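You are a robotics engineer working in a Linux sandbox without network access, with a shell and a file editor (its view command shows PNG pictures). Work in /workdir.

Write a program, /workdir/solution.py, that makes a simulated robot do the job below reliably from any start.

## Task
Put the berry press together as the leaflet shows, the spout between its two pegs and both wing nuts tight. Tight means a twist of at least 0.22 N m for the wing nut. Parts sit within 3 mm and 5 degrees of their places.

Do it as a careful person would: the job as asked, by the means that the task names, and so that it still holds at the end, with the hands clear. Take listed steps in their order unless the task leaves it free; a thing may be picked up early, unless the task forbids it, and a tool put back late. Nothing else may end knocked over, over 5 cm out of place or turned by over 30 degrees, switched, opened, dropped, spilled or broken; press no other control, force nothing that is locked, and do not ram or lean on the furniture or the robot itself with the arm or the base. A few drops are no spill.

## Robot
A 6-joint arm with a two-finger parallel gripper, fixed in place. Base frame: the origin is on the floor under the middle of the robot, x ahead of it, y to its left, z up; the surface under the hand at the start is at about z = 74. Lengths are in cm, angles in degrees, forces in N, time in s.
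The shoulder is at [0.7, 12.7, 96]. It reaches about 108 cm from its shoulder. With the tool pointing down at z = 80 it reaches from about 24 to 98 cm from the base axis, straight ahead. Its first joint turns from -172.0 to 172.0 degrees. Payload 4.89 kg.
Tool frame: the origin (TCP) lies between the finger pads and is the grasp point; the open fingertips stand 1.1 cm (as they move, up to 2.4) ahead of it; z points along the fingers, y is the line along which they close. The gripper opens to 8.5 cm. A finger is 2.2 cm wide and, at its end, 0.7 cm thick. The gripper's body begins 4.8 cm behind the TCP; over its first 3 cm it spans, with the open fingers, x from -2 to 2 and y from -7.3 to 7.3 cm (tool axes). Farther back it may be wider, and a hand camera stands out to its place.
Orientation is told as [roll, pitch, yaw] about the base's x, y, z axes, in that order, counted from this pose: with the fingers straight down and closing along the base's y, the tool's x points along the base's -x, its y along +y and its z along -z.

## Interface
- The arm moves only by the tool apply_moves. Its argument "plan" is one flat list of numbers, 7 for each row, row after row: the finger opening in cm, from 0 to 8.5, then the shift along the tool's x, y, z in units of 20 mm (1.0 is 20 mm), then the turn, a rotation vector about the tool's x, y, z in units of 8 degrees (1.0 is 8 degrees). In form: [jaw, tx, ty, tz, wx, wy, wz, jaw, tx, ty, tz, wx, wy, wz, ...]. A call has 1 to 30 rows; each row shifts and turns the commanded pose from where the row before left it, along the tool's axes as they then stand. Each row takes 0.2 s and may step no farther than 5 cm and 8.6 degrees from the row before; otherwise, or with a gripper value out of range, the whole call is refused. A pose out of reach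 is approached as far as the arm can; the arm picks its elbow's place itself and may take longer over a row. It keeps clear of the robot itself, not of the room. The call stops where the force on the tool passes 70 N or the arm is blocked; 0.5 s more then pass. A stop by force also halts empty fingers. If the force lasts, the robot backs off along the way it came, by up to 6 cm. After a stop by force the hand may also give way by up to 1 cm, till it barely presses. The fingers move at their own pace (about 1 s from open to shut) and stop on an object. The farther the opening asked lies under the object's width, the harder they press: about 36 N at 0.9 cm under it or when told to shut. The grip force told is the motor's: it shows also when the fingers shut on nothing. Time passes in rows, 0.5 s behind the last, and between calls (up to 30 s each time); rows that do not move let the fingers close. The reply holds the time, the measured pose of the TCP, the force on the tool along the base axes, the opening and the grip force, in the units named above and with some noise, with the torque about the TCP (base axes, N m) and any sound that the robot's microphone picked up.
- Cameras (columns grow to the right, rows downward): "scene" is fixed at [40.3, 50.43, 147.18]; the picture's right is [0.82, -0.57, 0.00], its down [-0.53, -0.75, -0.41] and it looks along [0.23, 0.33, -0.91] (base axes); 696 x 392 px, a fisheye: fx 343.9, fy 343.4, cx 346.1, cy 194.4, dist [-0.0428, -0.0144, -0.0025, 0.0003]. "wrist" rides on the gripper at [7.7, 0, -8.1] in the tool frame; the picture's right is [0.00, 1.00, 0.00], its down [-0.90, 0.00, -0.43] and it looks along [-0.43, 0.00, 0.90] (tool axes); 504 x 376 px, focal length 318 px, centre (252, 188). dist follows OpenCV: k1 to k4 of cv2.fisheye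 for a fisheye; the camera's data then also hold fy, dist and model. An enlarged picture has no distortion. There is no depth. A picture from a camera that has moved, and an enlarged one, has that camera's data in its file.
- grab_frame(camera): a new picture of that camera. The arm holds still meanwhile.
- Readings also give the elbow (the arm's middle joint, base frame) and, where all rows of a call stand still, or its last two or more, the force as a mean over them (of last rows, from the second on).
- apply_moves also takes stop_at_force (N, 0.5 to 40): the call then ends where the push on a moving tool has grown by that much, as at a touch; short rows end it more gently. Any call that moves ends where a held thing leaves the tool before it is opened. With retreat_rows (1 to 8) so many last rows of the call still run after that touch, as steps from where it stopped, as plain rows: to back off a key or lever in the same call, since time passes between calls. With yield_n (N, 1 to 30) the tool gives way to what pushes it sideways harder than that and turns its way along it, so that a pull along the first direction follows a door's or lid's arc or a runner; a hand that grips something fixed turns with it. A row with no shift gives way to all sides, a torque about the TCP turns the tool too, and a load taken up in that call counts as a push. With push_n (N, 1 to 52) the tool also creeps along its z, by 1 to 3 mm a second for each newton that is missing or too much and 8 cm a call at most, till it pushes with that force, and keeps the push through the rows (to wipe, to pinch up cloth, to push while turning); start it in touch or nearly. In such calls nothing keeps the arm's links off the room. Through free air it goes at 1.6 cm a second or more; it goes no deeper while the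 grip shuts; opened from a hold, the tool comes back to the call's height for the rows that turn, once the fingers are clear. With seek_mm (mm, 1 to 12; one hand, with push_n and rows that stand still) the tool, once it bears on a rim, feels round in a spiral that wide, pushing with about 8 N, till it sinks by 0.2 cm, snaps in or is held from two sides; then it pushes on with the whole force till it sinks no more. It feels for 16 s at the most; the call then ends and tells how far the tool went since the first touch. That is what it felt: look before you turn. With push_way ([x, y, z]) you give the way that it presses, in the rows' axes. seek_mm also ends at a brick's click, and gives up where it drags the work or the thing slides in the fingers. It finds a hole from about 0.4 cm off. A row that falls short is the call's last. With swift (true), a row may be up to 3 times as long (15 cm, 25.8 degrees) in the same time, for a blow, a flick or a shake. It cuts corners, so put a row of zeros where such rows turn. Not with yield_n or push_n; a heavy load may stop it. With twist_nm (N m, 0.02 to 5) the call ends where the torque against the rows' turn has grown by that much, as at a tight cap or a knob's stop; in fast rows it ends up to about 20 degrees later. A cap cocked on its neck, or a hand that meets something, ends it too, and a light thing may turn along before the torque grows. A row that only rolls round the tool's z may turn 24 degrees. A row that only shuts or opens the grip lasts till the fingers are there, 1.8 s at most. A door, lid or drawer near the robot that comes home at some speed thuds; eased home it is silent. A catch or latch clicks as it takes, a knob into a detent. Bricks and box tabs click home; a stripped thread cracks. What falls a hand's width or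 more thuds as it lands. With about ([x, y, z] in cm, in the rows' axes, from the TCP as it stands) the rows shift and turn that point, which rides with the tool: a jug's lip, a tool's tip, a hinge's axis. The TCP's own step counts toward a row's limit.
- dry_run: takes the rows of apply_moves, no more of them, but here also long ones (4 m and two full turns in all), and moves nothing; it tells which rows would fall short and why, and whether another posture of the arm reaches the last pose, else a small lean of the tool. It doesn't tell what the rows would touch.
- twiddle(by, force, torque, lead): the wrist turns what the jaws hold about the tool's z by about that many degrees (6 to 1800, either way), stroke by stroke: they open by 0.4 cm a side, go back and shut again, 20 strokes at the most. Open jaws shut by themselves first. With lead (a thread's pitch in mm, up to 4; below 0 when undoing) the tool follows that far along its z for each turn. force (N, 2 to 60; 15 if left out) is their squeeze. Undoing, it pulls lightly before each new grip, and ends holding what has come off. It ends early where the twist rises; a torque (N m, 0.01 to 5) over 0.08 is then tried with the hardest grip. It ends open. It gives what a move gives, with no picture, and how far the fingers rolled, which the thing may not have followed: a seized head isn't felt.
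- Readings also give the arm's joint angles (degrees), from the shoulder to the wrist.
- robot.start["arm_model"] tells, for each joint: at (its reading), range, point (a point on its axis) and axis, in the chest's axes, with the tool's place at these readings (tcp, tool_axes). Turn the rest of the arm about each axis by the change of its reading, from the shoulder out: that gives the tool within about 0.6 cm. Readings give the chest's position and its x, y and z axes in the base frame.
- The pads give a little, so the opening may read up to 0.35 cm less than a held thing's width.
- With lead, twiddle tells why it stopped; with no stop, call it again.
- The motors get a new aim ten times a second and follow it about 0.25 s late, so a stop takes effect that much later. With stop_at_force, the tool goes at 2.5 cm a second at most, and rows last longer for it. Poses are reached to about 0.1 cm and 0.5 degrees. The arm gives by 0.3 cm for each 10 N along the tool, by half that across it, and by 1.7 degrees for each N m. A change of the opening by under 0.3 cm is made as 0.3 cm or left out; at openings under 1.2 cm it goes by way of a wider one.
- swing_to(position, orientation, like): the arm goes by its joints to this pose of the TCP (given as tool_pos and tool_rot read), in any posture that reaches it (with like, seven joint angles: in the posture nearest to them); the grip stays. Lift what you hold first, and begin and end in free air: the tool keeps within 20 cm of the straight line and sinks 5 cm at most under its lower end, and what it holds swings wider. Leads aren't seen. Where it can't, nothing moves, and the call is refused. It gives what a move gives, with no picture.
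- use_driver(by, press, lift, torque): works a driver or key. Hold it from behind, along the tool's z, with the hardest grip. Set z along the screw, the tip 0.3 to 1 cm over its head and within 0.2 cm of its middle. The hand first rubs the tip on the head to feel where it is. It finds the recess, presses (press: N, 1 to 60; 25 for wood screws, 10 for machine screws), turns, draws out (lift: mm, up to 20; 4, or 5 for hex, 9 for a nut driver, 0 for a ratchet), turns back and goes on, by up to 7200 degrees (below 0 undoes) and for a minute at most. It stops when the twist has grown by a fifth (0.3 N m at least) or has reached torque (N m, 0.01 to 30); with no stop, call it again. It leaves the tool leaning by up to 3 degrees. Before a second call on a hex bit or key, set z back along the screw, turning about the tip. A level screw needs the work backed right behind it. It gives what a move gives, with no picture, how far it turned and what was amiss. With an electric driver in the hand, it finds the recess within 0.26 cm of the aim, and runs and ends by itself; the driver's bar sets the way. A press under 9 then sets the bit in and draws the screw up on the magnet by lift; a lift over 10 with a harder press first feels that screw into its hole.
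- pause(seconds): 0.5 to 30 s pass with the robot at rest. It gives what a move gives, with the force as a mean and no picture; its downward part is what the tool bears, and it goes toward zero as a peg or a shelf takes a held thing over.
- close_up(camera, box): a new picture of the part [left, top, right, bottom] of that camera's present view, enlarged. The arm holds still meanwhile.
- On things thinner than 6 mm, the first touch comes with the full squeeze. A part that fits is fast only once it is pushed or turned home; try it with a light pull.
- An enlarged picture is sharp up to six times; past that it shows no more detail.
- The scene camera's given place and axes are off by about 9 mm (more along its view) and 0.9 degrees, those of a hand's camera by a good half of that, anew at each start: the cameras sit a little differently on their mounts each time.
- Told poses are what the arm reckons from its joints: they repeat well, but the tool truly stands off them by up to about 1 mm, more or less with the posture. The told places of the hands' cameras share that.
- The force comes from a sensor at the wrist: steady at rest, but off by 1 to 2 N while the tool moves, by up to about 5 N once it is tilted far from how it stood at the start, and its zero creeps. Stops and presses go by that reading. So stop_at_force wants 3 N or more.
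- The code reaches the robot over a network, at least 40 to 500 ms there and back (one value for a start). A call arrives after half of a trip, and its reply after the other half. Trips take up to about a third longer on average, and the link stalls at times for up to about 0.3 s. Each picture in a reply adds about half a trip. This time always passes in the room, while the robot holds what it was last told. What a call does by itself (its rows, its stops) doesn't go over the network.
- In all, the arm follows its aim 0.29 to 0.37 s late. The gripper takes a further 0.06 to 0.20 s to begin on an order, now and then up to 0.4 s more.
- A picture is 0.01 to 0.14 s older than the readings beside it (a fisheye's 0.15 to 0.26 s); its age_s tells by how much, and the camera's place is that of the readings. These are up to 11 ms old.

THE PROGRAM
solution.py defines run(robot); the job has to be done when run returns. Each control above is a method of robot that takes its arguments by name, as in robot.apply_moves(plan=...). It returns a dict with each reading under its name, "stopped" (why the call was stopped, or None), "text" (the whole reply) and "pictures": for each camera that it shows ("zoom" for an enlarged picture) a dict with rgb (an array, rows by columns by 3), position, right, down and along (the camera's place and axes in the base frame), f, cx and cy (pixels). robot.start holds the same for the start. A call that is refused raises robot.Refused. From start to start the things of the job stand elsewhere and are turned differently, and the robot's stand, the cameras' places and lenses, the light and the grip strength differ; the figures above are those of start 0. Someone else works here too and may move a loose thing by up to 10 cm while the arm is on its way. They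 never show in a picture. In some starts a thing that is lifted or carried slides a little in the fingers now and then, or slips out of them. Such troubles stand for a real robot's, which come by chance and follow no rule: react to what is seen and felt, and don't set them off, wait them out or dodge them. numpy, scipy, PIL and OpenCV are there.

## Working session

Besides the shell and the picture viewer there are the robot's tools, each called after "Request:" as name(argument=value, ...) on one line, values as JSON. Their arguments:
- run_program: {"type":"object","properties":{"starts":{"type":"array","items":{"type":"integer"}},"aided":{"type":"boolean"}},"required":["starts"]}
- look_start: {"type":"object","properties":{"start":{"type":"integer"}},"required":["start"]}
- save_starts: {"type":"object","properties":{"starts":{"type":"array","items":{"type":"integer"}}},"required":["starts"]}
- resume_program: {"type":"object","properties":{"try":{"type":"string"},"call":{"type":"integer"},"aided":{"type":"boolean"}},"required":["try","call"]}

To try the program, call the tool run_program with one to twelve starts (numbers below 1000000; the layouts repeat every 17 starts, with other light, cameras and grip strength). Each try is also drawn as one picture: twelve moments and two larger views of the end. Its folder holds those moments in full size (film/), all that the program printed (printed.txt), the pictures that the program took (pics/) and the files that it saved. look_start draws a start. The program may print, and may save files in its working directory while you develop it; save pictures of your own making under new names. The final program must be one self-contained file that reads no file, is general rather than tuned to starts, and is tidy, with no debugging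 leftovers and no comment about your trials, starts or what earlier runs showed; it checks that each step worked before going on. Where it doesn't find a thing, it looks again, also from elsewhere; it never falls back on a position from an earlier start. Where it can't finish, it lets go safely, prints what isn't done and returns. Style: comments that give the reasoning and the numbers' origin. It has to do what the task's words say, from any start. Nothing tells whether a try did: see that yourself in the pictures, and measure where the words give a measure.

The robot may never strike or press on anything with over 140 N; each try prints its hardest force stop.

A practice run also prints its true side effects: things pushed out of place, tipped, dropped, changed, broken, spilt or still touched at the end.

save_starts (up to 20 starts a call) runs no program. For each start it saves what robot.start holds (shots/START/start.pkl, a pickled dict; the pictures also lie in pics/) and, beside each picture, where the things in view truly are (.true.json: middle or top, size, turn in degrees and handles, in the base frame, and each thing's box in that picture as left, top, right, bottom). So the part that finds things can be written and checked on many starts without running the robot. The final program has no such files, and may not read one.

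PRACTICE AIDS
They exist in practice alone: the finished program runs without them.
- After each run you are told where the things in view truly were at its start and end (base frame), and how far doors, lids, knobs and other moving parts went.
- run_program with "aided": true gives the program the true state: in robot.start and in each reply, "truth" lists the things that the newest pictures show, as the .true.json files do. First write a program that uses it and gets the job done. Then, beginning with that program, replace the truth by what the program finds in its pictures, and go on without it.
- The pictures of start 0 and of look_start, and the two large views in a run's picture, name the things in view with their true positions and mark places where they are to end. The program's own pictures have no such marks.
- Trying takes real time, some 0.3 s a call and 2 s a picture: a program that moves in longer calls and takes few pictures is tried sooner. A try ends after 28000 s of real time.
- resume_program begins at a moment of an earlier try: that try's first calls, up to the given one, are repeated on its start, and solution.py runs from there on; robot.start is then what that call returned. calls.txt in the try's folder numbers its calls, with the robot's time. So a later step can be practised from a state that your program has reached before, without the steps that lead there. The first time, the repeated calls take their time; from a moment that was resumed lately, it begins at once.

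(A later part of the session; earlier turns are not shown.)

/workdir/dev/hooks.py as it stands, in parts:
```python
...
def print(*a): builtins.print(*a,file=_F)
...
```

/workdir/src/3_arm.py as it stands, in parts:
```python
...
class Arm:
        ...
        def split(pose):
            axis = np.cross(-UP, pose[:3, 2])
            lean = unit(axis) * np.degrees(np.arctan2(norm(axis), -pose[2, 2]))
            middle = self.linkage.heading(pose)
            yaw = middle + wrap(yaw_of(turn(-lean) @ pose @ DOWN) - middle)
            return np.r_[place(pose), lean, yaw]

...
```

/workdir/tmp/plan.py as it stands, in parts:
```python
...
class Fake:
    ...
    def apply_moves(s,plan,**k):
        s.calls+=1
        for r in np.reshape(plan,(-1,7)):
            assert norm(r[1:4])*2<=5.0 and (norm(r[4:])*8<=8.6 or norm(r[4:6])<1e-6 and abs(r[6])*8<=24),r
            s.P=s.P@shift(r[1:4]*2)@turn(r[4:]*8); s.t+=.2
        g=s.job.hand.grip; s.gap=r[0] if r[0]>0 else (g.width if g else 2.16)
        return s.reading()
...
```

```bash
cd /workdir && sed -n 270,520p src/6_job.py; cat dev/hooks.py dev/short.py dev/resume.py; cat res.sh sb.sh
```

```text
# ---------------------------------------------------------------------------------------------
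# The steps of the leaflet
# ---------------------------------------------------------------------------------------------

class Job:
    def __init__(self, robot):
        self.arm = Arm(robot, [])
        self.scene = Scene(self.arm)
        self.hand = Hand(self.scene)
        self.seats = {}                       # of the parts that have been given one

    def one(self, shape):
        return self.scene.all_of(shape)[0]

    def install(self, part, seat):
        """Brings a part to its seat, and sees that it is there: at a glance, or failing that
        from all sides."""
        scene = self.scene
        self.seats[part] = seat
        self.hand.bring(part, seat)
        if part.shape is STAVE and self.in_place(part, [scene.eye.zoom(part.points())]):
            return
        if not self.in_place(part, scene.inspect([part])):
            scene.forget(part)
            raise Setback(f'the {part.name} is not in its place')

    def in_place(self, part, views):
        if not self.scene.measure(views, part):
            return False
        distance, angle = self.seats[part].miss(part)
        return distance < NEAR and angle < LEVEL

    def fit_pan(self):
        """The pegs, 1.6 cm high, let the pan down only with its spout between the close two."""
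        self.install(self.one(PAN), Seat(self.scene.base, [shift(UP * PLATE_TOP)], 1.6, 8))

    def fit_stave(self, angle):
        """Takes a stave that has gone astray, if there is one, before those in the holder."""
        scene, pan = self.scene, self.one(PAN)
        middle = along(angle) * POCKET_RADIUS + UP * POCKET_FLOOR
        seat = Seat(pan, [flat(*middle, angle + side) for side in (90, -90)], 2.3, 6)
        there = [stave for stave in scene.press if stave.shape is STAVE and seat.miss(stave)[0] < 2]
        astray = [stave for stave in scene.all_of(STAVE) if stave not in scene.stock + scene.press]
        self.install((there + astray + scene.stock)[0], seat)

    def fit_hoop(self):
        """The fingers' shoulders land on the staves before the hoop is down; it drops the rest."""
        hoop, height = self.one(HOOP), POCKET_FLOOR + HOOP_SEAT
        seat = Seat(self.one(PAN), [flat(0, 0, height, yaw) for yaw in range(0, 360, 45)],
                    STAVE_LENGTH - HOOP_SEAT, 10, 1.9, self.scene.all_of(STAVE))
        self.seats[hoop] = seat
        self.hand.bring(hoop, seat)
        self.seat_hoop(hoop, seat)

    def seat_hoop(self, hoop, seat):
        """The hoop binds on one stave before it is home. Let go, it tips away from that stave
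        and takes it along; and staves that lean in stay so under its weight."""
        scene, staves = self.scene, self.scene.all_of(STAVE)
        for _ in range(5):
            views, home = scene.inspect([hoop]), seat.nearest(hoop)
            tipped = [home @ shift(along(a) * -0.8 + UP * 0.45) @ turn(along(a - 90) * 5)
                      for a in range(0, 360, 45)]
            if not scene.measure(views, hoop, [home] + tipped):
                scene.forget(hoop)
                raise Setback('the hoop is not on the staves')
            for stave in staves:
                scene.measure(views, stave)
            top = [along(a) * 6.0 + UP * 2.3 for a in range(0, 360, 45)]
            here, there = moved(hoop.pose, top), moved(home, top)
            high = (here - there)[:, 2].argmax()
            if here[high, 2] > there[high, 2] + 0.25:
                self.press_down(here[high], there[high], [hoop] + staves)
            elif seat.miss(hoop)[0] < 0.18 and max(tilt_of(stave.pose) for stave in staves) < 1.8:
                return
            hoop.pose = home
            self.spread(home)
        raise Setback('the hoop does not settle on the staves')

    def press_down(self, here, there, skip):
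        """Draws a point of a part over its place with the shut fingertips, and presses it home."""
        arm, over = self.arm, np.r_[there[:2], here[2] - 0.35]
        above, first, drawn, last = self.hand.roomiest(
            [[tool_pose(*(point + UP * fingertip(0)), yaw)
              for point in (here + 3 * UP, here - 0.1 * UP, over, there - 0.6 * UP)]
             for yaw in range(0, 360, 30)], skip, 0)
        arm.travel(shift(UP * 5) @ above)
        arm.grip(0.0)
        arm.settle(above)
        arm.touch(first, 8)
        arm.touch(drawn, 20, 0.15)
        arm.touch(last, 15, 0.15)
        arm.rise(4.0, 1.5)

    def spread(self, home):
        """Sets each pair of staves upright, with the backs of the fingers on the basket's axis.

        Opened by 8.35 cm they span a little more than the 10.4 cm between two upright staves.
        """
        arm, middle = self.arm, moved(home, UP * 2.1)
        poses = self.hand.roomiest(
            [[tool_pose(*middle, yaw_of(home) + first - 45 * k) for k in range(4)]
             for first in range(0, 360, 45)], self.scene.all_of(STAVE) + [self.one(HOOP)], 8.5)
        arm.travel(shift(UP * 4) @ poses[0])
        arm.grip(5.0)
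        if arm.touch(poses[0], 6, 0.5):
            raise Setback('the fingers met something in the basket')
        for pose in poses:
            arm.settle(pose)
            try:
                arm.grip(8.35)
            finally:
                arm.grip(5.0)
        arm.rise(4.0, 1.5)

    def fit_ram(self):
        poses = [flat(0, 0, RAM_SEAT, yaw) for yaw in range(0, 360, 30)]
        self.install(self.one(RAM), Seat(self.one(PAN), poses, 9.5, 6))

    def fit_beam(self):
        poses = [flat(0, 0, BEAM_SEAT, yaw) for yaw in (0, 180)]
        self.install(self.one(BEAM), Seat(self.scene.base, poses, ROD_TOP - BEAM_SEAT, 6))

    def nut_seat(self, k, height):
        poses = [flat((ROD_X, -ROD_X)[k], 0, height, yaw) for yaw in range(0, 360, 20)]
        return Seat(self.scene.base, poses, ROD_TOP - height, 5, brushed=[self.scene.base])

    def fit_nut(self, k):
        """Sets a nut on its rod and runs it down to the beam. It isn't tightened yet: the beam
        rocks on the ram, so one nut alone would only tip it."""
        nut, seat = self.scene.all_of(NUT)[k], self.nut_seat(k, BEAM_SEAT + BEAM_HEIGHT)
        self.seats[nut] = seat
        self.hand.bring(nut, self.nut_seat(k, THREAD_START))
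        for _ in range(3):
            height = self.nut_height(nut)
            if height < 0.1:
                return
            self.screw(nut, height / PITCH * 360)
        raise Setback('a wing nut does not go down its rod')

    def nut_height(self, nut):
        """Looks at a nut on its rod; tells how far it is over its place."""
        scene, views = self.scene, self.scene.inspect([nut], 24)
        if not scene.measure(views, nut, [nut.pose @ t for t in turns(180, 15)]):
            scene.forget(nut)
            raise Setback('a wing nut is not on its rod')
        seat = self.seats[nut].pose()
        nut.pose = flat(*place(seat)[:2], nut.pose[2, 3], yaw_of(nut.pose))
        return nut.pose[2, 3] - seat[2, 3]

    def screw(self, nut, angle):
        """Turns a nut clockwise by up to the angle, in half turns. Tells whether it is tight."""
        arm, beam_top = self.arm, self.seats[nut].pose()[2, 3]

        def grasp(yaw):                       # the fingertips stay 0.5 cm clear of the beam
            return tool_pose(*place(nut.pose)[:2], max(nut.pose[2, 3] + 2.8, beam_top + 2.95), yaw)

        heading = arm.linkage.heading(grasp(0))
        yaw = heading + 75 + wrap(yaw_of(nut.pose) - heading - 75, 180)
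        arm.travel(shift(UP * 3.5) @ grasp(yaw))
        arm.grip(6.0)                         # wider than the wings, so that it can turn back
        arm.settle(shift(UP * 2.5) @ grasp(yaw))
        if arm.touch(grasp(yaw), 6):
            raise Setback('the fingers met something over a wing nut')
        while True:
            arm.settle(grasp(yaw), 0.07)
            start = arm.roll
            try:
                tight = self.stroke(min(angle, 180), nut.pose[2, 3] - beam_top < 0.25)
            finally:
                turned = arm.roll - start
                nut.pose = nut.pose @ flat(0, 0, -PITCH * turned / 360, -turned)
                arm.grip(6.0)
            angle, yaw = angle - turned, yaw - turned
            if tight or angle < 10:
                arm.rise(4.0, 1.5)
                return tight
            arm.twist(-180, 0, 22.5)
            yaw += 180

    def stroke(self, angle, gently):
        """Grips the nut and turns it. Where the torque rises, it goes on in small steps till
        the torque that remains at rest says that the nut is tight."""
        arm, idle = self.arm, self.arm.reading['ft_torque'][2]
        arm.grip(0.0)
        if abs(arm.gap - 2.16) > 0.45:
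            raise Setback('the fingers missed a wing nut')
        if arm.twist(angle, PITCH, 6 if gently else 18, twist_nm=0.3):
            while arm.roll < 160:
                if abs(arm.rest()['ft_torque'][2] - idle) >= TIGHT:
                    return True
                arm.twist(7, PITCH, 3.5)
        return False

    def tighten(self, k):
        self.scene.find(self.scene.base)
        if not self.screw(self.scene.all_of(NUT)[k], 900):
            raise Setback('a wing nut does not get tight')

    def review(self):
        """A last look at the whole press, which also takes the hand well clear of it."""
        scene = self.scene
        scene.find(scene.base)
        views = scene.inspect(scene.press[1:], 38)
        for part, seat in self.seats.items():
            seen = scene.measure(views, part)
            distance, angle = seat.miss(part)
            if seen and (distance > 0.3 or angle > 5):
                print(f'Not right: a {part.name} is {distance:.2f} cm and {angle:.0f} degrees off.')

    def steps(self):
        """The staves that face the rods come first: they need the room beside them."""
        return ([('find the parts', self.scene.discover), ('put the pan on', self.fit_pan)]
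                + [('stand the staves in', self.fit_stave, angle)
                   for angle in (0, 180, 90, 45, 135, 225, 315, 270)]
                + [('put the hoop on', self.fit_hoop), ('put the ram in', self.fit_ram),
                   ('put the beam on', self.fit_beam)]
                + [('run the wing nuts on', self.fit_nut, k) for k in (0, 1)]
                + [('tighten the wing nuts', self.tighten, k) for k in (1, 0, 1)]
                + [('look it over', self.review)])

    def persist(self, step, *arguments):
        """Tries a step till it works; tells whether it did."""
        for attempt in range(ATTEMPTS):
            try:
                if attempt:
                    self.hand.recover()
                step(*arguments)
                return True
            except (Setback, self.arm.robot.Refused) as setback:
                print(f'Setback: {setback}.')
        return False

    def run(self):
        steps = self.steps()
        while steps and self.persist(*steps[0][1:]):
            steps.pop(0)
        if steps:
            self.persist(self.hand.recover)
            print('Not done: ' + ', '.join(dict.fromkeys(step[0] for step in steps)) + '.')
        else:
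            print('The press is together and both wing nuts are tight.')


def run(robot):
    Job(robot).run()

# ======================= development hooks =======================
import pickle, traceback, time as _time
KINDS={'juice pan':PAN,'press stave':STAVE,'basket hoop':HOOP,'press ram':RAM,'press beam':BEAM,'wing nut':NUT,'berry press base':BASE,'stave holder':HOLDER,'leaflet':LEAFLET}
DEV=dict(views=[],fits=[],truth=[],calls=0,job=None)
import builtins
_F=open('dev.txt','w',buffering=1)
def print(*a): builtins.print(*a,file=_F)
def _log(*a):
    print(f"[{DEV['calls']} {DEV['job'].arm.reading['time_s']:.0f}s v{len(DEV['views'])-1}]",*a)
class _Robot:
    def __init__(s,r): s.r=r; s.start=r.start; s.Refused=r.Refused
    def __getattr__(s,n):
        f=getattr(s.r,n)
        def g(**k):
            DEV['calls']+=1; r=f(**k)
            if r.get('pictures') and 'truth' in r:
                DEV['truth']=r['truth']
                if DEV.get('step')==0:
                    T=DEV.setdefault('t0',[]); T+=[t for t in r['truth'] if not any(u['name']==t['name'] and norm(np.subtract(u['centre'],t['centre']))<1 for u in T)]; pickle.dump(T,open('truth0.pkl','wb'))
            if n!='dry_run':
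                t=r['text']; known=('time_s','tool_','ft_','finger_gap','grasp_force','joint','elbow','chest')
                extra=[l for l in t.split('\n') if l and not l.startswith(known+('mean force',))]
                if n=='apply_moves' and extra: _log('   >',' | '.join(extra).replace("; the commanded pose now lies on the row's line, as far along as the tool got",'').replace('the force on the tool changed by as much as was asked','FORCE').replace('; the commanded pose is now the measured one','')[:230],r['tool_pos'],r['ft_force'],r['ft_torque'][2],r['finger_gap'])
            return r
        return g
_view_of=Eye.view_of
def view_of(s,reply,name):
    v=_view_of(s,reply,name); p=reply['pictures'][name]; v.no=len(DEV['views']); v.truth=reply.get('truth',[])
    DEV['views'].append(dict(pic=dict(p,rgb=cv2.imencode('.jpg',p['rgb'],[1,97])[1]),tool=v.tool,gap=s.arm.gap,truth=v.truth)); return v
Eye.view_of=view_of
def true_mid(th):
    c=np.vstack(th.shape.corners); m=(c.min(0)+c.max(0))/2
    if th.shape is PAN: m=np.array([0,-1.8,1.42])
    return moved(th.pose,m)
def versus(th,truth):
    T=[t for t in truth if KINDS.get(t['name']) is th.shape]
    if not T: return ''
    m=true_mid(th); t=min(T,key=lambda t:norm(m-t['centre'])); per={HOOP:45,RAM:1e-3,PAN:360,BASE:360}.get(th.shape,180)
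    e=m-t['centre']; return f"err({e[0]:.2f},{e[1]:.2f},{e[2]:.2f} w{wrap(yaw_of(th.pose)-t['yaw'],per):.1f} t{tilt_of(th.pose):.1f}/{t['tilt']})"
_best_fit=Eye.best_fit
def best_fit(s,views,group,starts,spread,frame=None):
    rec=dict(views=[v.no for v in views],group=[s.things.index(g) for g in group],things=[(t.name,[k for k,v in KINDS.items() if v is t.shape][0],t.pose) for t in s.things],starts=starts,spread=spread,frame=frame,mount=s.mount)
    b=group[0].pose; q=_best_fit(s,views,group,starts,spread,frame); rec['result']=[g.pose for g in group]; DEV['fits'].append(rec)
    d=inv(frame if frame is not None else shift(place(b))); d=d@group[0].pose@inv(b)@inv(d)
    _log(f"  fit{len(DEV['fits'])-1} {group[0].name}{'+' if len(group)>1 else ''} {q:.2f} by",np.round(place(d),2),np.round(rotvec(d),1),versus(group[0],views[-1].truth)); return q
Eye.best_fit=best_fit
def report(truth=None):
    job=DEV['job']; truth=truth or DEV['truth']; B=job.scene.base.pose; out=[]
    tb=[t for t in truth if t['name']=='berry press base']
    if tb: B=at(np.r_[tb[0]['centre'][:2],TABLE],B) if norm((place(B)-tb[0]['centre'])[:2])>.15 else B
    for t in truth:
        p=moved(inv(B),t['centre']); S=KINDS.get(t['name']); w=t['yaw']-yaw_of(B)
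        if abs(p[0])>12 or abs(p[1])>9 or S is BASE: continue
< truncated lines 302-317 >
..._wrap(Hand,'park'); _wrap(Job,'press_down'); _wrap(Job,'spread'); _wrap(Job,'screw'); _wrap(Scene,'locate'); _wrap(Scene,'inspect',lambda *a:report()); _wrap(Scene,'calibrate',lambda s,r,*a:_log('  base',versus(s.base,DEV['truth']),np.round(place(s.eye.mount),2),np.round(rotvec(s.eye.mount),2)))
def _lost(s,*a):
    r=s.arm.robot.grab_frame(camera='scene')['truth']+s.arm.robot.grab_frame(camera='wrist')['truth']
    _log('AROUND',sorted({(t['name'].split()[-1],*t['centre'],t['yaw'],t['tilt']) for t in r if t['tilt']>3 or norm((place(s.arm.pose)-t['centre'])[:2])<9 and t['name']!='berry press base'}))
_wrap(Hand,'recover',_lost)
_wrap(Hand,'aim_at',lambda s,*a:_log('  load',s.arm.reading['ft_force'],s.arm.reading['grasp_force'],s.arm.gap))
_init=Job.__init__
def init(s,robot): _init(s,robot); DEV['job']=s
Job.__init__=init
_run=run
def run(robot):
    t0=_time.process_time()
    try: _run(_Robot(robot))
    except Exception: print('CRASH',traceback.format_exc()[-900:]); builtins.print('CRASH',traceback.format_exc()[-120:])
    try:
        r=robot.grab_frame(camera='wrist'); T=r.get('truth',[]); r=robot.grab_frame(camera='scene'); T+=[t for t in r.get('truth',[]) if t not in T]
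        if T: report(T)
    except Exception as e: print('no report',e)
    pickle.dump(dict(views=DEV['views'],fits=DEV['fits'],start={k:v for k,v in robot.start.items() if k!='pictures'}),open('log.pkl','wb')); print(f'cpu {_time.process_time()-t0:.0f}s')

def _state(job):
    sc,arm=job.scene,job.arm; ix=lambda L:[sc.things.index(t) for t in L]
    return dict(things=[(t.name,[k for k,v in KINDS.items() if v is t.shape][0],t.pose) for t in sc.things],press=ix(sc.press),stock=ix(sc.stock),seen=ix(sc.seen),spots=sc.spots,seats=[(sc.things.index(p),sc.things.index(q.bearer),q.poses) for p,q in job.seats.items()],mount=job.scene.eye.mount,aim=arm.aim,jaw=arm.jaw,calls=DEV['calls'])
_persist=Job.persist
def persist(s,step,*a):
    if step.__name__!='recover':
        k=DEV['step']=DEV.get('step',-1)+1
        if not DEV.get('first',0)<=k<=DEV.get('last',99): return True
        _log('==== STEP',k,step.__name__,*a)
        if s.scene.things: pickle.dump(_state(s),open(f'state{k}.pkl','wb'))
    return _persist(s,step,*a)
Job.persist=persist
def load_state(job,path):
    d=pickle.load(open(path,'rb')); sc,arm=job.scene,job.arm
    sc.things[:]=[Thing(n,KINDS[k],p) for n,k,p in d['things']]; T=sc.things
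    sc.press=[T[i] for i in d['press']]; sc.stock=[T[i] for i in d['stock']]; sc.seen=[T[i] for i in d['seen']]; sc.spots=d['spots']; job.seats={T[i]:Seat(T[j],P,0,0) for i,j,P in d['seats']}
    sc.base,sc.holder=sc.all_of(BASE)+sc.all_of(HOLDER); job.scene.eye.mount=d['mount']; arm.aim=d['aim']; arm.jaw=d['jaw']; DEV['calls']=d['calls']; job.scene.eye.snap()

_miss=Seat.miss
_inplace=Job.in_place
def in_place(s,part,views):
    r=_inplace(s,part,views); _log('  placed?',part.name,r,np.round(s.seats[part].miss(part),2)); return r
Job.in_place=in_place
_rest=Arm.rest
def rest(s):
    r=_rest(s); _log('  rest torque',r['ft_torque'][2],'roll',s.roll); return r
Arm.rest=rest
_wrap(Job,'nut_height',lambda s,r,*a:_log('  nut height',round(r,2)))
_note=Arm.note
def note(s,reading):
    h=s.held
    try: _note(s,reading)
    except Setback: _log('SLIP',h.name,np.round(place(h.pose),1),'tool',reading['tool_pos']); raise
Arm.note=note
DEV['last']=12

_jrun,_steps=Job.run,Job.steps
def _resumed(s):
    open('in.pkl','wb').write(b'\x80\x04\x95\xa3\r\x00\x00\x00\x00\x00\x00}\x94(\x8c\x06things\x94]\x94(\x8c\x04base\x94\x8c\x10berry press base\x94\x8c\x16numpy._core.multiarray\x94\x8c\x0c_reconstruct\x94\x93\x94\x8c\x05numpy\x94\x8c\x07ndarray\x94\x93\x94K\x00\x85\x94C\x01b\x94\x87\x94R\x94(K\x01K\x04K\x04\x86\x94h\x08\x8c\x05dtype\x94\x93\x94\x8c\x02f8\x94\x89\x88\x87\x94R\x94(K\x03\x8c\x01<\x94NNNJ\xff\xff\xff\xffJ\xff\xff\xff\xffK\x00t\x94b\x89C\x80k\xac\'2]\x9eL\xbf\xecf>3\xff\xff\xef?\x00\x00\x00\x00\x00\x00\x00\x00\xf8\n\xb5t\x13\xc4M@\xe3f>3\xff\xff\xef\xbf\x12\xac\'2]\x9eL\xbf\x00\x00\x00\x00\x00\x00\x00\x00g\xd5\xca\x18\x9a\x8b<\xc0\x00\x00\x00\x00\x00\x00\x00\x00\x00\x00\x00\x00\x00\x00\x00\x00\x00\x00\x00\x00\x00\x00\xf0?"1\xc4\x9e\x86\x84R@\x00\x00\x00\x00\x00\x00\x00\x00\x00\x00\x00\x00\x00\x00\x00\x00\x00\x00\x00\x00\x00\x00\x00\x00\x00\x00\x00\x00\x00\x00\xf0?\x94t\x94b\x87\x94\x8c\x03pan\x94\x8c\tjuice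 pan\x94h\x07h\nK\x00\x85\x94h\x0c\x87\x94R\x94(K\x01K\x04K\x04\x86\x94h\x14\x89C\x80A\x17\xec\xe3\xdd\x18P\xbf\xc2\x9aP\xdf\xf4\xff\xef?\xbb3\xce\xba\xa0qi\xbf\x8c\xf1\x8dU\xcc\xc4M@\xbc\xb0J\x19\xfb\xff\xef\xbfd\xf3gj\x80\xffO\xbf\x80-\x06\x17R\x9a_?\xeb\x15e\xf4%\x8d<\xc0\xcb\xf8\r|\x8e\x8d_?\x1f<$C\x96ui?\x91\xb6\xb0\xfb\xf1\xff\xef?\xc2\xb85v\xb4,S@\x00\x00\x00\x00\x00\x00\x00\x00\x00\x00\x00\x00\x00\x00\x00\x00\x00\x00\x00\x00\x00\x00\x00\x00\x00\x00\x00\x00\x00\x00\xf0?\x94t\x94b\x87\x94\x8c\x0cstave holder\x94h#h\x07h\nK\x00\x85\x94h\x0c\x87\x94R\x94(K\x01K\x04K\x04\x86\x94h\x14\x89C\x80\xbe\xce\xa4\x1a\xd5J\xe0?\xd3\xa6a\x01\xbf\x8a\xeb\xbf\x00\x00\x00\x00\x00\x00\x00\x00\xad`D\x1d\x02\xecJ@\xd1\xa6a\x01\xbf\x8a\xeb?\xbf\xce\xa4\x1a\xd5J\xe0?\x00\x00\x00\x00\x00\x00\x00\x00\xab\xa4D\xb2\xdeU\xec?\x00\x00\x00\x00\x00\x00\x00\x00\x00\x00\x00\x00\x00\x00\x00\x00\x00\x00\x00\x00\x00\x00\xf0?\x00\x00\x00\x00\x00\x80R@\x00\x00\x00\x00\x00\x00\x00\x00\x00\x00\x00\x00\x00\x00\x00\x00\x00\x00\x00\x00\x00\x00\x00\x00\x00\x00\x00\x00\x00\x00\xf0?\x94t\x94b\x87\x94\x8c\x04hoop\x94\x8c\x0bbasket hoop\x94h\x07h\nK\x00\x85\x94h\x0c\x87\x94R\x94(K\x01K\x04K\x04\x86\x94h\x14\x89C\x80\xd2L\x90c\x18\xe9\xec?<\xdb\xc7L\x93o\xdb\xbf\x00\x00\x00\x00\x00\x00\x00\x00*j\xae\x03\x14\xb7T@6\xdb\xc7L\x93o\xdb?\xcfL\x90c\x18\xe9\xec?\x00\x00\x00\x00\x00\x00\x00\x00o,qd\xd6\xc3\x00\xc0\x00\x00\x00\x00\x00\x00\x00\x00\x00\x00\x00\x00\x00\x00\x00\x00\x00\x00\x00\x00\x00\x00\xf0?\x00\x00\x00\x00\x00\x80R@\x00\x00\x00\x00\x00\x00\x00\x00\x00\x00\x00\x00\x00\x00\x00\x00\x00\x00\x00\x00\x00\x00\x00\x00\x00\x00\x00\x00\x00\x00\xf0?\x94t\x94b\x87\x94\x8c\x03ram\x94\x8c\tpress ram\x94h\x07h\nK\x00\x85\x94h\x0c\x87\x94R\x94(K\x01K\x04K\x04\x86\x94h\x14\x89C\x80\x163V\xff\xff\xff\xef?W\x06\xdc\x8b\xbe\x0f\n\xbf\x00\x00\x00\x00\x00\x00\x00\x00\xf5\xf9\xd1n\xb2\xf8T@\x82\x06\xdc\x8b\xbe\x0f\n?\x163V\xff\xff\xff\xef?\x00\x00\x00\x00\x00\x00\x00\x00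,)C\x94G`/@\x00\x00\x00\x00\x00\x00\x00\x00\x00\x00\x00\x00\x00\x00\x00\x00\x00\x00\x00\x00\x00\x00\xf0?\x00\x00\x00\x00\x00\x80R@\x00\x00\x00\x00\x00\x00\x00\x00\x00\x00\x00\x00\x00\x00\x00\x00\x00\x00\x00\x00\x00\x00\x00\x00\x00\x00\x00\x00\x00\x00\xf0?\x94t\x94b\x87\x94\x8c\x04beam\x94\x8c\npress beam\x94h\x07h\nK\x00\x85\x94h\x0c\x87\x94R\x94(K\x01K\x04K\x04\x86\x94h\x14\x89C\x80\xe9\x02sw\xa2\xfb\xef?\xb74Q\xdch\xb6\xa0\xbf\x00\x00\x00\x00\x00\x00\x00\x00"\x87T?\x88nN@\xb54Q\xdch\xb6\xa0?\xe9\x02sw\xa2\xfb\xef?\x00\x00\x00\x00\x00\x00\x00\x00\x17\xd0`\xba\xe5\xf1O\xc0\x00\x00\x00\x00\x00\x00\x00\x00\x00\x00\x00\x00\x00\x00\x00\x00\x00\x00\x00\x00\x00\x00\xf0?\x00\x00\x00\x00\x00\x80R@\x00\x00\x00\x00\x00\x00\x00\x00\x00\x00\x00\x00\x00\x00\x00\x00\x00\x00\x00\x00\x00\x00\x00\x00\x00\x00\x00\x00\x00\x00\xf0?\x94t\x94b\x87\x94\x8c\x08wing nut\x94hFh\x07h\nK\x00\x85\x94h\x0c\x87\x94R\x94(K\x01K\x04K\x04\x86\x94h\x14\x89C\x80\xa8\x02`\x9a\xc3\x83\xeb?\xc96\xcd\xee\x9cV\xe0\xbf\x00\x00\x00\x00\x00\x00\x00\x00\xf7T\x8fs\x90\x18J@\xc96\xcd\xee\x9cV\xe0?\xa6\x02`\x9a\xc3\x83\xeb?\x00\x00\x00\x00\x00\x00\x00\x00\xf8\x13\xb0)6\xfbR\xc0\x00\x00\x00\x00\x00\x00\x00\x00\x00\x00\x00\x00\x00\x00\x00\x00\x00\x00\x00\x00\x00\x00\xf0?\x00\x00\x00\x00\x00\x80R@\x00\x00\x00\x00\x00\x00\x00\x00\x00\x00\x00\x00\x00\x00\x00\x00\x00\x00\x00\x00\x00\x00\x00\x00\x00\x00\x00\x00\x00\x00\xf0?\x94t\x94b\x87\x94hFhFh\x07h\nK\x00\x85\x94h\x0c\x87\x94R\x94(K\x01K\x04K\x04\x86\x94h\x14\x89C\x80\x9e\xb7MK\x95Y\xdb\xbf~\xef\x10\x89M\xee\xec\xbf\x00\x00\x00\x00\x00\x00\x00\x00\xd1\xd8\xe3\xf0U\xa5F@\x82\xef\x10\x89M\xee\xec?\xa2\xb7MK\x95Y\xdb\xbf\x00\x00\x00\x00\x00\x00\x00\x00\xf2\x1e\xd9-v\xe6Q\xc0\x00\x00\x00\x00\x00\x00\x00\x00\x00\x00\x00\x00\x00\x00\x00\x00\x00\x00\x00\x00\x00\x00\xf0?\x00\x00\x00\x00\x00\x80R@\x00\x00\x00\x00\x00\x00\x00\x00\x00\x00\x00\x00\x00\x00\x00\x00\x00\x00\x00\x00\x00\x00\x00\x00\x00\x00\x00\x00\x00\x00\xf0?\x94t\x94b\x87\x94\x8c\x07leaflet\x94hUh\x07h\nK\x00\x85\x94h\x0c\x87\x94R\x94(K\x01K\x04K\x04\x86\x94h\x14\x89C\x808o\xd5\x18\xda\x81\xb0?\xc7Pb\xa3\xf3\xee\xef?\x00\x00\x00\x00\x00\x00\x00\x00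;\x99\x9a{0\x82U@\xc7Pb\xa3\xf3\xee\xef\xbf;o\xd5\x18\xda\x81\xb0?\x00\x00\x00\x00\x00\x00\x00\x004\x99\xfat\xae\x9aC\xc0\x00\x00\x00\x00\x00\x00\x00\x00\x00\x00\x00\x00\x00\x00\x00\x00\x00\x00\x00\x00\x00\x00\xf0?\x00\x00\x00\x00\x00\x80R@\x00\x00\x00\x00\x00\x00\x00\x00\x00\x00\x00\x00\x00\x00\x00\x00\x00\x00\x00\x00\x00\x00\x00\x00\x00\x00\x00\x00\x00\x00\xf0?\x94t\x94b\x87\x94\x8c\x05stave\x94\x8c\x0bpress stave\x94h\x07h\nK\x00\x85\x94h\x0c\x87\x94R\x94(K\x01K\x04K\x04\x86\x94h\x14\x89C\x80\xc3\x9aP\xdf\xf4\xff\xef?^\x18\xec\xe3\xdd\x18P?\xb93\xce\xba\xa0qi\xbf$m\xde\x1d\xec\xc3M@\x89\xf5gj\x80\xffO\xbf\xb8\xb0J\x19\xfb\xff\xef?|-\x06\x17R\x9a_?v\x1f\xcb\xdb\x12 A\xc0\x1f<$C\x96ui?\xca\xf8\r|\x8e\x8d_\xbf\x91\xb6\xb0\xfb\xf1\xff\xef?p<\xab\xde\x01GS@\x00\x00\x00\x00\x00\x00\x00\x00\x00\x00\x00\x00\x00\x00\x00\x00\x00\x00\x00\x00\x00\x00\x00\x00\x00\x00\x00\x00\x00\x00\xf0?\x94t\x94b\x87\x94h]h^h\x07h\nK\x00\x85\x94h\x0c\x87\x94R\x94(K\x01K\x04K\x04\x86\x94h\x14\x89C\x80\xc5\x9aP\xdf\xf4\xff\xef\xbf\x92\x1a\xec\xe3\xdd\x18P\xbf\xba3\xce\xba\xa0qi\xbf\x92\x86\xa1![\xc5M@\xf4\xf9gj\x80\xffO?\xb8\xb0J\x19\xfb\xff\xef\xbf}-\x06\x17R\x9a_?\xc7<-\x10\xc1\xd96\xc0 <$C\x96ui\xbf\xc8\xf8\r|\x8e\x8d_?\x91\xb6\xb0\xfb\xf1\xff\xef?\x9e\x1c\x86*\x9aES@\x00\x00\x00\x00\x00\x00\x00\x00\x00\x00\x00\x00\x00\x00\x00\x00\x00\x00\x00\x00\x00\x00\x00\x00\x00\x00\x00\x00\x00\x00\xf0?\x94t\x94b\x87\x94h]h^h\x07h\nK\x00\x85\x94h\x0c\x87\x94R\x94(K\x01K\x04K\x04\x86\x94h\x14\x89C\x80x\x19\xec\xe3\xdd\x18P?\xc4\x9aP\xdf\xf4\xff\xef\xbf\xba3\xce\xba\xa0qi\xbf\x07\xc7\xd1\x1d\x1eOP@\xb8\xb0J\x19\xfb\xff\xef?\xbe\xf7gj\x80\xffO?}-\x06\x17R\x9a_?|\x14\x00+`\x8e<\xc0\xc9\xf8\r|\x8e\x8d_\xbf <$C\x96ui\xbf\x91\xb6\xb0\xfb\xf1\xff\xef?\xbev\x16ApGS@\x00\x00\x00\x00\x00\x00\x00\x00\x00\x00\x00\x00\x00\x00\x00\x00\x00\x00\x00\x00\x00\x00\x00\x00\x00\x00\x00\x00\x00\x00\xf0?\x94t\x94b\x87\x94h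]h^h\x07h\nK\x00\x85\x94h\x0c\x87\x94R\x94(K\x01K\x04K\x04\x86\x94h\x14\x89C\x80\x95btzG\xa6\xe6?\xcf\xe5\xe3\x95\xe5\x9a\xe6\xbf\xba3\xce\xba\xa0qi\xbf#y\x19\xdf\x08\xc8O@"\xf7<\xde\xf2\x9a\xe6?\xbb\x98T\x00C\xa6\xe6?\x7f-\x06\x17R\x9a_?\xbag\xf8\x0f\xe2J@\xc04,\xfe2!cK?i\x9bu:z(m\xbf\x91\xb6\xb0\xfb\xf1\xff\xef?^\xad\xa3k\x9aGS@\x00\x00\x00\x00\x00\x00\x00\x00\x00\x00\x00\x00\x00\x00\x00\x00\x00\x00\x00\x00\x00\x00\x00\x00\x00\x00\x00\x00\x00\x00\xf0?\x94t\x94b\x87\x94h]h^h\x07h\nK\x00\x85\x94h\x0c\x87\x94R\x94(K\x01K\x04K\x04\x86\x94h\x14\x89C\x80\xd0\xe5\xe3\x95\xe5\x9a\xe6\xbf\x97btzG\xa6\xe6\xbf\xb83\xce\xba\xa0qi\xbf>$\xdbc\x0c\xc9O@\xbc\x98T\x00C\xa6\xe6?#\xf7<\xde\xf2\x9a\xe6\xbf\x80-\x06\x17R\x9a_?\xd9\xe1~\x87&\x868\xc0i\x9bu:z(m\xbf8,\xfe2!cK\xbf\x91\xb6\xb0\xfb\xf1\xff\xef?B\xe4P\x12\x9cFS@\x00\x00\x00\x00\x00\x00\x00\x00\x00\x00\x00\x00\x00\x00\x00\x00\x00\x00\x00\x00\x00\x00\x00\x00\x00\x00\x00\x00\x00\x00\xf0?\x94t\x94b\x87\x94h]h^h\x07h\nK\x00\x85\x94h\x0c\x87\x94R\x94(K\x01K\x04K\x04\x86\x94h\x14\x89C\x80\x95btzG\xa6\xe6\xbf\xcc\xe5\xe3\x95\xe5\x9a\xe6?\xb93\xce\xba\xa0qi\xbf\x97zf`>\xc1K@#\xf7<\xde\xf2\x9a\xe6\xbf\xbe\x98T\x00C\xa6\xe6\xbf\x82-\x06\x17R\x9a_?D\xac\xd2\xa7"\x848\xc0:,\xfe2!cK\xbfi\x9bu:z(m?\x91\xb6\xb0\xfb\xf1\xff\xef?\xb1\xab\x8d\x9d\x01ES@\x00\x00\x00\x00\x00\x00\x00\x00\x00\x00\x00\x00\x00\x00\x00\x00\x00\x00\x00\x00\x00\x00\x00\x00\x00\x00\x00\x00\x00\x00\xf0?\x94t\x94b\x87\x94h]h^h\x07h\nK\x00\x85\x94h\x0c\x87\x94R\x94(K\x01K\x04K\x04\x86\x94h\x14\x89C\x80\xce\xe5\xe3\x95\xe5\x9a\xe6\xbf\x96btzG\xa6\xe6\xbf\xba3\xce\xba\xa0qi\xbf}\xcf\xa4\xdb:\xc0K@\xbd\x98T\x00C\xa6\xe6?#\xf7<\xde\xf2\x9a\xe6\xbf\x81-\x06\x17R\x9a_?\xf2L" \xe0I@\xc0i\x9bu:z(m\xbf8,\xfe2!cK\xbf\x91\xb6\xb0\xfb\xf1\xff\xef?\xcct\xe0\xf6\xffES@\x00\x00\x00\x00\x00\x00\x00\x00\x00\x00\x00\x00\x00\x00\x00\x00\x00\x00\x00\x00\x00\x00\x00\x00\x00\x00\x00\x00\x00\x00\xf0?\x94t\x94b\x87\x94h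]h^h\x07h\nK\x00\x85\x94h\x0c\x87\x94R\x94(K\x01K\x04K\x04\x86\x94h\x14\x89C\x80\xab\x1b\xec\xe3\xdd\x18P\xbf\xc2\x9aP\xdf\xf4\xff\xef?\xbb3\xce\xba\xa0qi\xbf\xade\xdc\x03\x0b\xebJ@\xbc\xb0J\x19\xfb\xff\xef\xbf7\xfcgj\x80\xffO\xbf\x80-\x06\x17R\x9a_?@g\xc3\x9c\x86\x8b<\xc0\xc7\xf8\r|\x8e\x8d_? <$C\x96ui?\x91\xb6\xb0\xfb\xf1\xff\xef?Q\xe2\x1a\xc8+ES@\x00\x00\x00\x00\x00\x00\x00\x00\x00\x00\x00\x00\x00\x00\x00\x00\x00\x00\x00\x00\x00\x00\x00\x00\x00\x00\x00\x00\x00\x00\xf0?\x94t\x94b\x87\x94e\x8c\x05press\x94]\x94(K\x00K\x01K\tK\nK\x0bK\x0cK\rK\x0eK\x0fK\x10e\x8c\x05stock\x94]\x94\x8c\x04seen\x94]\x94K\x02a\x8c\x05mount\x94h\x07h\nK\x00\x85\x94h\x0c\x87\x94R\x94(K\x01K\x04K\x04\x86\x94h\x14\x89C\x801\x8a\x06\xd2\xbf\xff\xef?\xa7!\xe4\xbeb\xbfl?`:wG\xd9\xa3|\xbf\x95{d\xa5\xca\xff\xe1\xbf\xfa>w\xee\xc5;l\xbf\'N;9\x9f\xff\xef?\x03z\xf3\xf4u]\x82?\x89|\xf2\'?\xab\xcf\xbf;\xddy\xe5\x81\xc4|?\xcaU\xf6\xb0\xaeP\x82\xbfv\x06-ix\xff\xef?\x9b-\x7f\xee\xc6\x80\xdd?\x00\x00\x00\x00\x00\x00\x00\x00\x00\x00\x00\x00\x00\x00\x00\x00\x00\x00\x00\x00\x00\x00\x00\x00\x00\x00\x00\x00\x00\x00\xf0?\x94t\x94b\x8c\x03aim\x94h\x07h\nK\x00\x85\x94h\x0c\x87\x94R\x94(K\x01K\x04K\x04\x86\x94h\x14\x89C\x80\x1a\xda\x9aU\xc5qu\xbf\xc9\n\x04O\xc7\xff\xef\xbf4\xfb\x9c=\x93%u\xbf\xc3\xf5(\\\x8f\xe2J@"Sf\xd5\x16\xff\xef\xbf\x1f\xfb\x9c=\x93%u?\x1dE}^`\xa6\x8c?\x85\xebQ\xb8\x1e\x85<\xc0\'\xf7\x7f\x1f4\x98\x8c\xbfU\xda\x9aU\xc5qu?#Sf\xd5\x16\xff\xef\xbf\xd7\xa3p=\n\x07W@\x00\x00\x00\x00\x00\x00\x00\x00\x00\x00\x00\x00\x00\x00\x00\x00\x00\x00\x00\x00\x00\x00\x00\x00\x00\x00\x00\x00\x00\x00\xf0?\x94t\x94b\x8c\x03jaw\x94G?\xfc\xcc\xcc\xcc\xcc\xcc\xcd\x8c\x05calls\x94M\x0c\x01u.'); load_state(s,'in.pkl'); _jrun(s)
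def _p(s,step,*a,_f=Job.persist):
    if (step,*a) in s.steps() and not 10<=s.steps().index((step,*a))<=99: return
    return _f(s,step,*a)
Job.persist=_p; Job.run=_resumed
#!/bin/bash
# ./res.sh RUN STEP [LASTSTEP] [extra.py]: builds a solution that resumes at that step; prints the call number
cd /workdir
python3 - "$@" <<'P'
import sys,pickle
run,k=sys.argv[1],int(sys.argv[2]); last=int(sys.argv[3]) if len(sys.argv)>3 else 99
raw=open(f'runs/{run}/state{k}.pkl','rb').read(); d=pickle.loads(raw)
open('dev/resume.py','w').write(f'''
DEV['first'],DEV['last']={k},{last}
_jrun=Job.run
def _resumed(s):
    open('in.pkl','wb').write({raw!r}); load_state(s,'in.pkl'); _jrun(s)
Job.run=_resumed
''')
print('resume',run,'call',d['calls'])
P
./build.sh dev/hooks.py $4 dev/resume.py
#!/bin/bash
# ./sb.sh RUN [regex]: setbacks with their context
grep -E "Setback|SLIP|AROUND|CRASH|Error|Not |short|The press|make_handy|park${2:+|$2}" /workdir/runs/$1/dev.txt | sed -E 's/ +/ /g; s/np.float64//g' | cut -c1-${W:-170}
```

```bash
cd /workdir && for r in 055_start8 055_start9 055_start11; do echo == $r; grep -B3 -A0 "short of its place" runs/$r/dev.txt | grep -E "FORCE|short|load" | sed -E 's/ +/ /g' | cut -c1-150 | head -9; done; grep "rest torque" runs/055_start11/dev.txt | sed -E 's/ +/ /g' | tr '\n' ';' | cut -c1-900; sed -n 48,66p dev/hooks.py | cut -c1-420
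```

```text
== 055_start8
[114 178s v30] load [1.2, 0.2, -0.7] 40.5 3.81
[119 182s v30] > stopped in row 7: FORCE [69.63, 35.92, 89.51] [1.7, 0.4, 0.4] -0.04 3.81
[120 184s v30] > stopped in row 3: FORCE [69.6, 35.89, 89.5] [2.5, 0.1, 0.4] -0.03 3.81
The stave stopped 1.3 cm short of its place.
[128 190s v34] load [2.0, 0.3, -0.5] 41.0 3.81
[133 195s v34] > stopped in row 3: FORCE [69.48, 36.16, 90.31] [1.6, 0.9, 0.3] -0.07 3.81
[134 196s v34] > stopped in row 3: FORCE [69.47, 36.17, 90.31] [1.7, 0.8, 0.4] -0.07 3.81
The stave stopped 2.6 cm short of its place.
[139 200s v36] load [2.0, 0.3, -0.9] 40.6 3.81
== 055_start9
[315 502s v63] load [-0.5, 0.1, 0.1] 29.9 1.0
[320 507s v63] > stopped in row 8: FORCE [68.75, -28.53, 89.44] [0.1, -0.6, 1.6] 0.02 1.0
[321 509s v63] > stopped in row 3: FORCE [68.76, -28.5, 89.4] [-0.5, -0.2, 0.5] -0.01 1.0
The stave stopped 1.3 cm short of its place.
== 055_start11
[240 430s v54] load [0.3, 0.3, 0.1] 39.9 0.99
[245 435s v54] > stopped in row 8: FORCE [71.31, 31.03, 89.38] [0.6, 0.8, 0.8] 0.01 0.99
[246 437s v54] > stopped in row 3: FORCE [71.31, 31.02, 89.38] [0.2, 0.7, 1.8] 0.02 0.99
The stave stopped 1.3 cm short of its place.
[1004 1743s v174] rest torque -0.13 roll -40.6;[1006 1746s v174] rest torque 0.2 roll -34.3;[1008 1750s v174] rest torque 0.2 roll -27.2;[1010 1753s v174] rest torque 0.29 roll -20.2;[1012 1757s v174] rest torque 0.41 roll -13.4;[1014 1760s v174] rest torque 0.47 roll -6.8;[1028 1786s v174] rest torque 0.08 roll -126.0;[1030 1789s v174] rest torque 0.23 roll -119.2;[1032 1792s v174] rest torque 0.23 roll -112.4;[1034 1796s v174] rest torque 0.4 roll -105.7;[1036 1799s v174] rest torque 0.5 roll -98.6;[1047 1818s v174] rest torque 0.12 roll -6.9;[1049 1822s v174] rest torque 0.79 roll -0.9;
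def report(truth=None):
    job=DEV['job']; truth=truth or DEV['truth']; B=job.scene.base.pose; out=[]
    tb=[t for t in truth if t['name']=='berry press base']
    if tb: B=at(np.r_[tb[0]['centre'][:2],TABLE],B) if norm((place(B)-tb[0]['centre'])[:2])>.15 else B
    for t in truth:
        p=moved(inv(B),t['centre']); S=KINDS.get(t['name']); w=t['yaw']-yaw_of(B)
        if abs(p[0])>12 or abs(p[1])>9 or S is BASE: continue
        if S is STAVE:
            a=round(bearing(p)/45)*45; e=p-along(a)*5.7; out.append(f"s{a%360}({e@along(a):.2f},{e@along(a+90):.2f},{p[2]-8.5:.1f} t{t['tilt']})")
        else:
            e=p-{PAN:[0,-1.8,4.02],HOOP:[0,0,13.15],RAM:[0,0,10.84],BEAM:[0,0,17.94],NUT:[np.sign(p[0])*10.4,0,20.26]}.get(S,0)
            out.append(f"{t['name'].split()[-1]}({e[0]:.2f},{e[1]:.2f},{e[2]:.2f} w{wrap(w,{HOOP:45,BEAM:180,PAN:360}.get(S,1e-3)):.0f} t{t['tilt']})")
    _log('TRUE',' '.join(sorted(out)))
def _wrap(cls,name,after=None):
    f=getattr(cls,name)
    def g(s,*a,**k):
        _log(name,*[getattr(x,'name',x) for x in a if isinstance(x,(Thing,int,float))]); r=f(s,*a,**k)
        if after: after(s,r,*a)
        return r
```

```bash
cd /workdir && cat > solution.py <<'E'
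def run(robot):
    def show(r): print(r['time_s'],r['tool_pos'],r['tool_rot'],r['ft_force'],r['finger_gap'],'|',r['stopped'],'|',[l for l in r['text'].split('\n') if not l.startswith(('time_s','tool_','ft_','finger_gap','grasp_force','joint','elbow','chest'))])
    show(robot.start)
    r=robot.apply_moves(plan=[0,0,0,0,0,0,0]*3,push_n=9,seek_mm=3); show(r)
    r=robot.apply_moves(plan=[0,0,0,0,0,0,0]*3); show(r)
    r=robot.grab_frame(camera='wrist')
    print([(t['centre'],t['tilt']) for t in r['truth'] if 'stave' in t['name'] and abs(t['centre'][0]-69.6)<2])
E
sed -n 118,122p runs/055_start8/calls.txt | cut -c1-150
```

```text
118 182.3 s apply_moves
119 184.4 s apply_moves
120 185.6 s apply_moves
121 187.4 s apply_moves
122 187.6 s dry_run
```

Request:
resume_program(try="055_start8", call=120, aided=true)

```text
start 8: the program ran to its end; ended at 193 s after 3 calls; force stops 0; side effects: bp stave7 is still touched; picture: runs/056_start8/film.png
truly, at the start (base frame, cm): juice pan middle [82.7, 24.1, 75.4], turned -46.0 degrees; press stave middle [36.8, 57.0, 80.3], turned 36.0 degrees; press stave middle [39.8, 52.9, 80.3], turned 36.0 degrees; press stave middle [42.7, 48.9, 80.3], turned 36.0 degrees; press stave middle [45.6, 44.8, 80.3], turned 36.0 degrees; press stave middle [42.4, 60.9, 80.3], turned 36.0 degrees; press stave middle [45.3, 56.9, 80.3], turned 36.0 degrees; press stave middle [48.2, 52.8, 80.3], turned 36.0 degrees; press stave middle [51.1, 48.8, 80.3], turned 36.0 degrees; basket hoop middle [58.0, 67.7, 75.1], turned -101.0 degrees; press ram middle [27.7, 69.9, 80.0], turned -103.0 degrees; press beam middle [94.6, 14.8, 75.1], turned 42.0 degrees; wing nut middle [75.8, -10.8, 75.2], turned 96.0 degrees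; wing nut middle [103.0, 13.6, 75.2], turned -78.0 degrees; berry press base middle [65.8, 39.6, 84.8], turned -45.0 degrees
truly, at the end (base frame, cm): juice pan middle [64.5, 38.3, 78.0], turned -45.0 degrees; press stave middle [36.8, 57.0, 80.3], turned 36.0 degrees; press stave middle [39.8, 52.9, 80.3], turned 36.0 degrees; press stave middle [42.7, 48.9, 80.3], turned 36.0 degrees; press stave middle [45.6, 44.8, 80.3], turned 36.0 degrees; press stave middle [42.4, 60.9, 80.3], turned 36.0 degrees; press stave middle [45.3, 56.9, 80.3], turned 36.0 degrees; press stave middle [48.2, 52.8, 80.3], turned 36.0 degrees; press stave middle [69.9, 35.4, 82.5], turned 45.0 degrees; basket hoop middle [58.0, 67.7, 75.1], turned -101.0 degrees; press ram middle [27.7, 69.9, 80.0], turned -103.0 degrees; press beam middle [94.6, 14.8, 75.1], turned 42.0 degrees; wing nut middle [75.8, -10.8, 75.2], turned 96.0 degrees; wing nut middle [103.0, 13.6, 75.2], turned -78.0 degrees; berry press base middle [65.8, 39.6, 84.8], turned -45.0 degrees; stave holder middle [44.0, 52.9, 75.4], turned -54.0 degrees
185.6 [69.61, 35.89, 89.5] [0.3, -15.2, -45.1] [2.5, 0.1, 0.4] 3.81 | stopped in row 3: the force on the tool changed by as much as was asked; the commanded pose now lies on the row's line, as far along as the tool got | ["stopped in row 3: the force on the tool changed by as much as was asked; the commanded pose now lies on the row's line, as far along as the tool got"]
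191.6 [69.8, 35.49, 88.15] [-0.6, -13.6, -44.9] [1.3, 0.9, 0.3] 3.81 | stopped in row 3: it sank and bears again, or is held from two sides; the commanded pose is now the measured one | ['mean force: [0.48, 0.32, 6.37]', 'the tool went since the first touch: [0.2, -0.39, -1.36]', 'stopped in row 3: it sank and bears again, or is held from two sides; the commanded pose is now the measured one']
192.9 [69.8, 35.51, 88.16] [-0.6, -13.7, -44.8] [0.9, 0.5, 0.0] 3.81 | None | ['mean force: [0.93, 0.54, 0.2]']
[([69.9, 35.4, 82.5], 2)]
```

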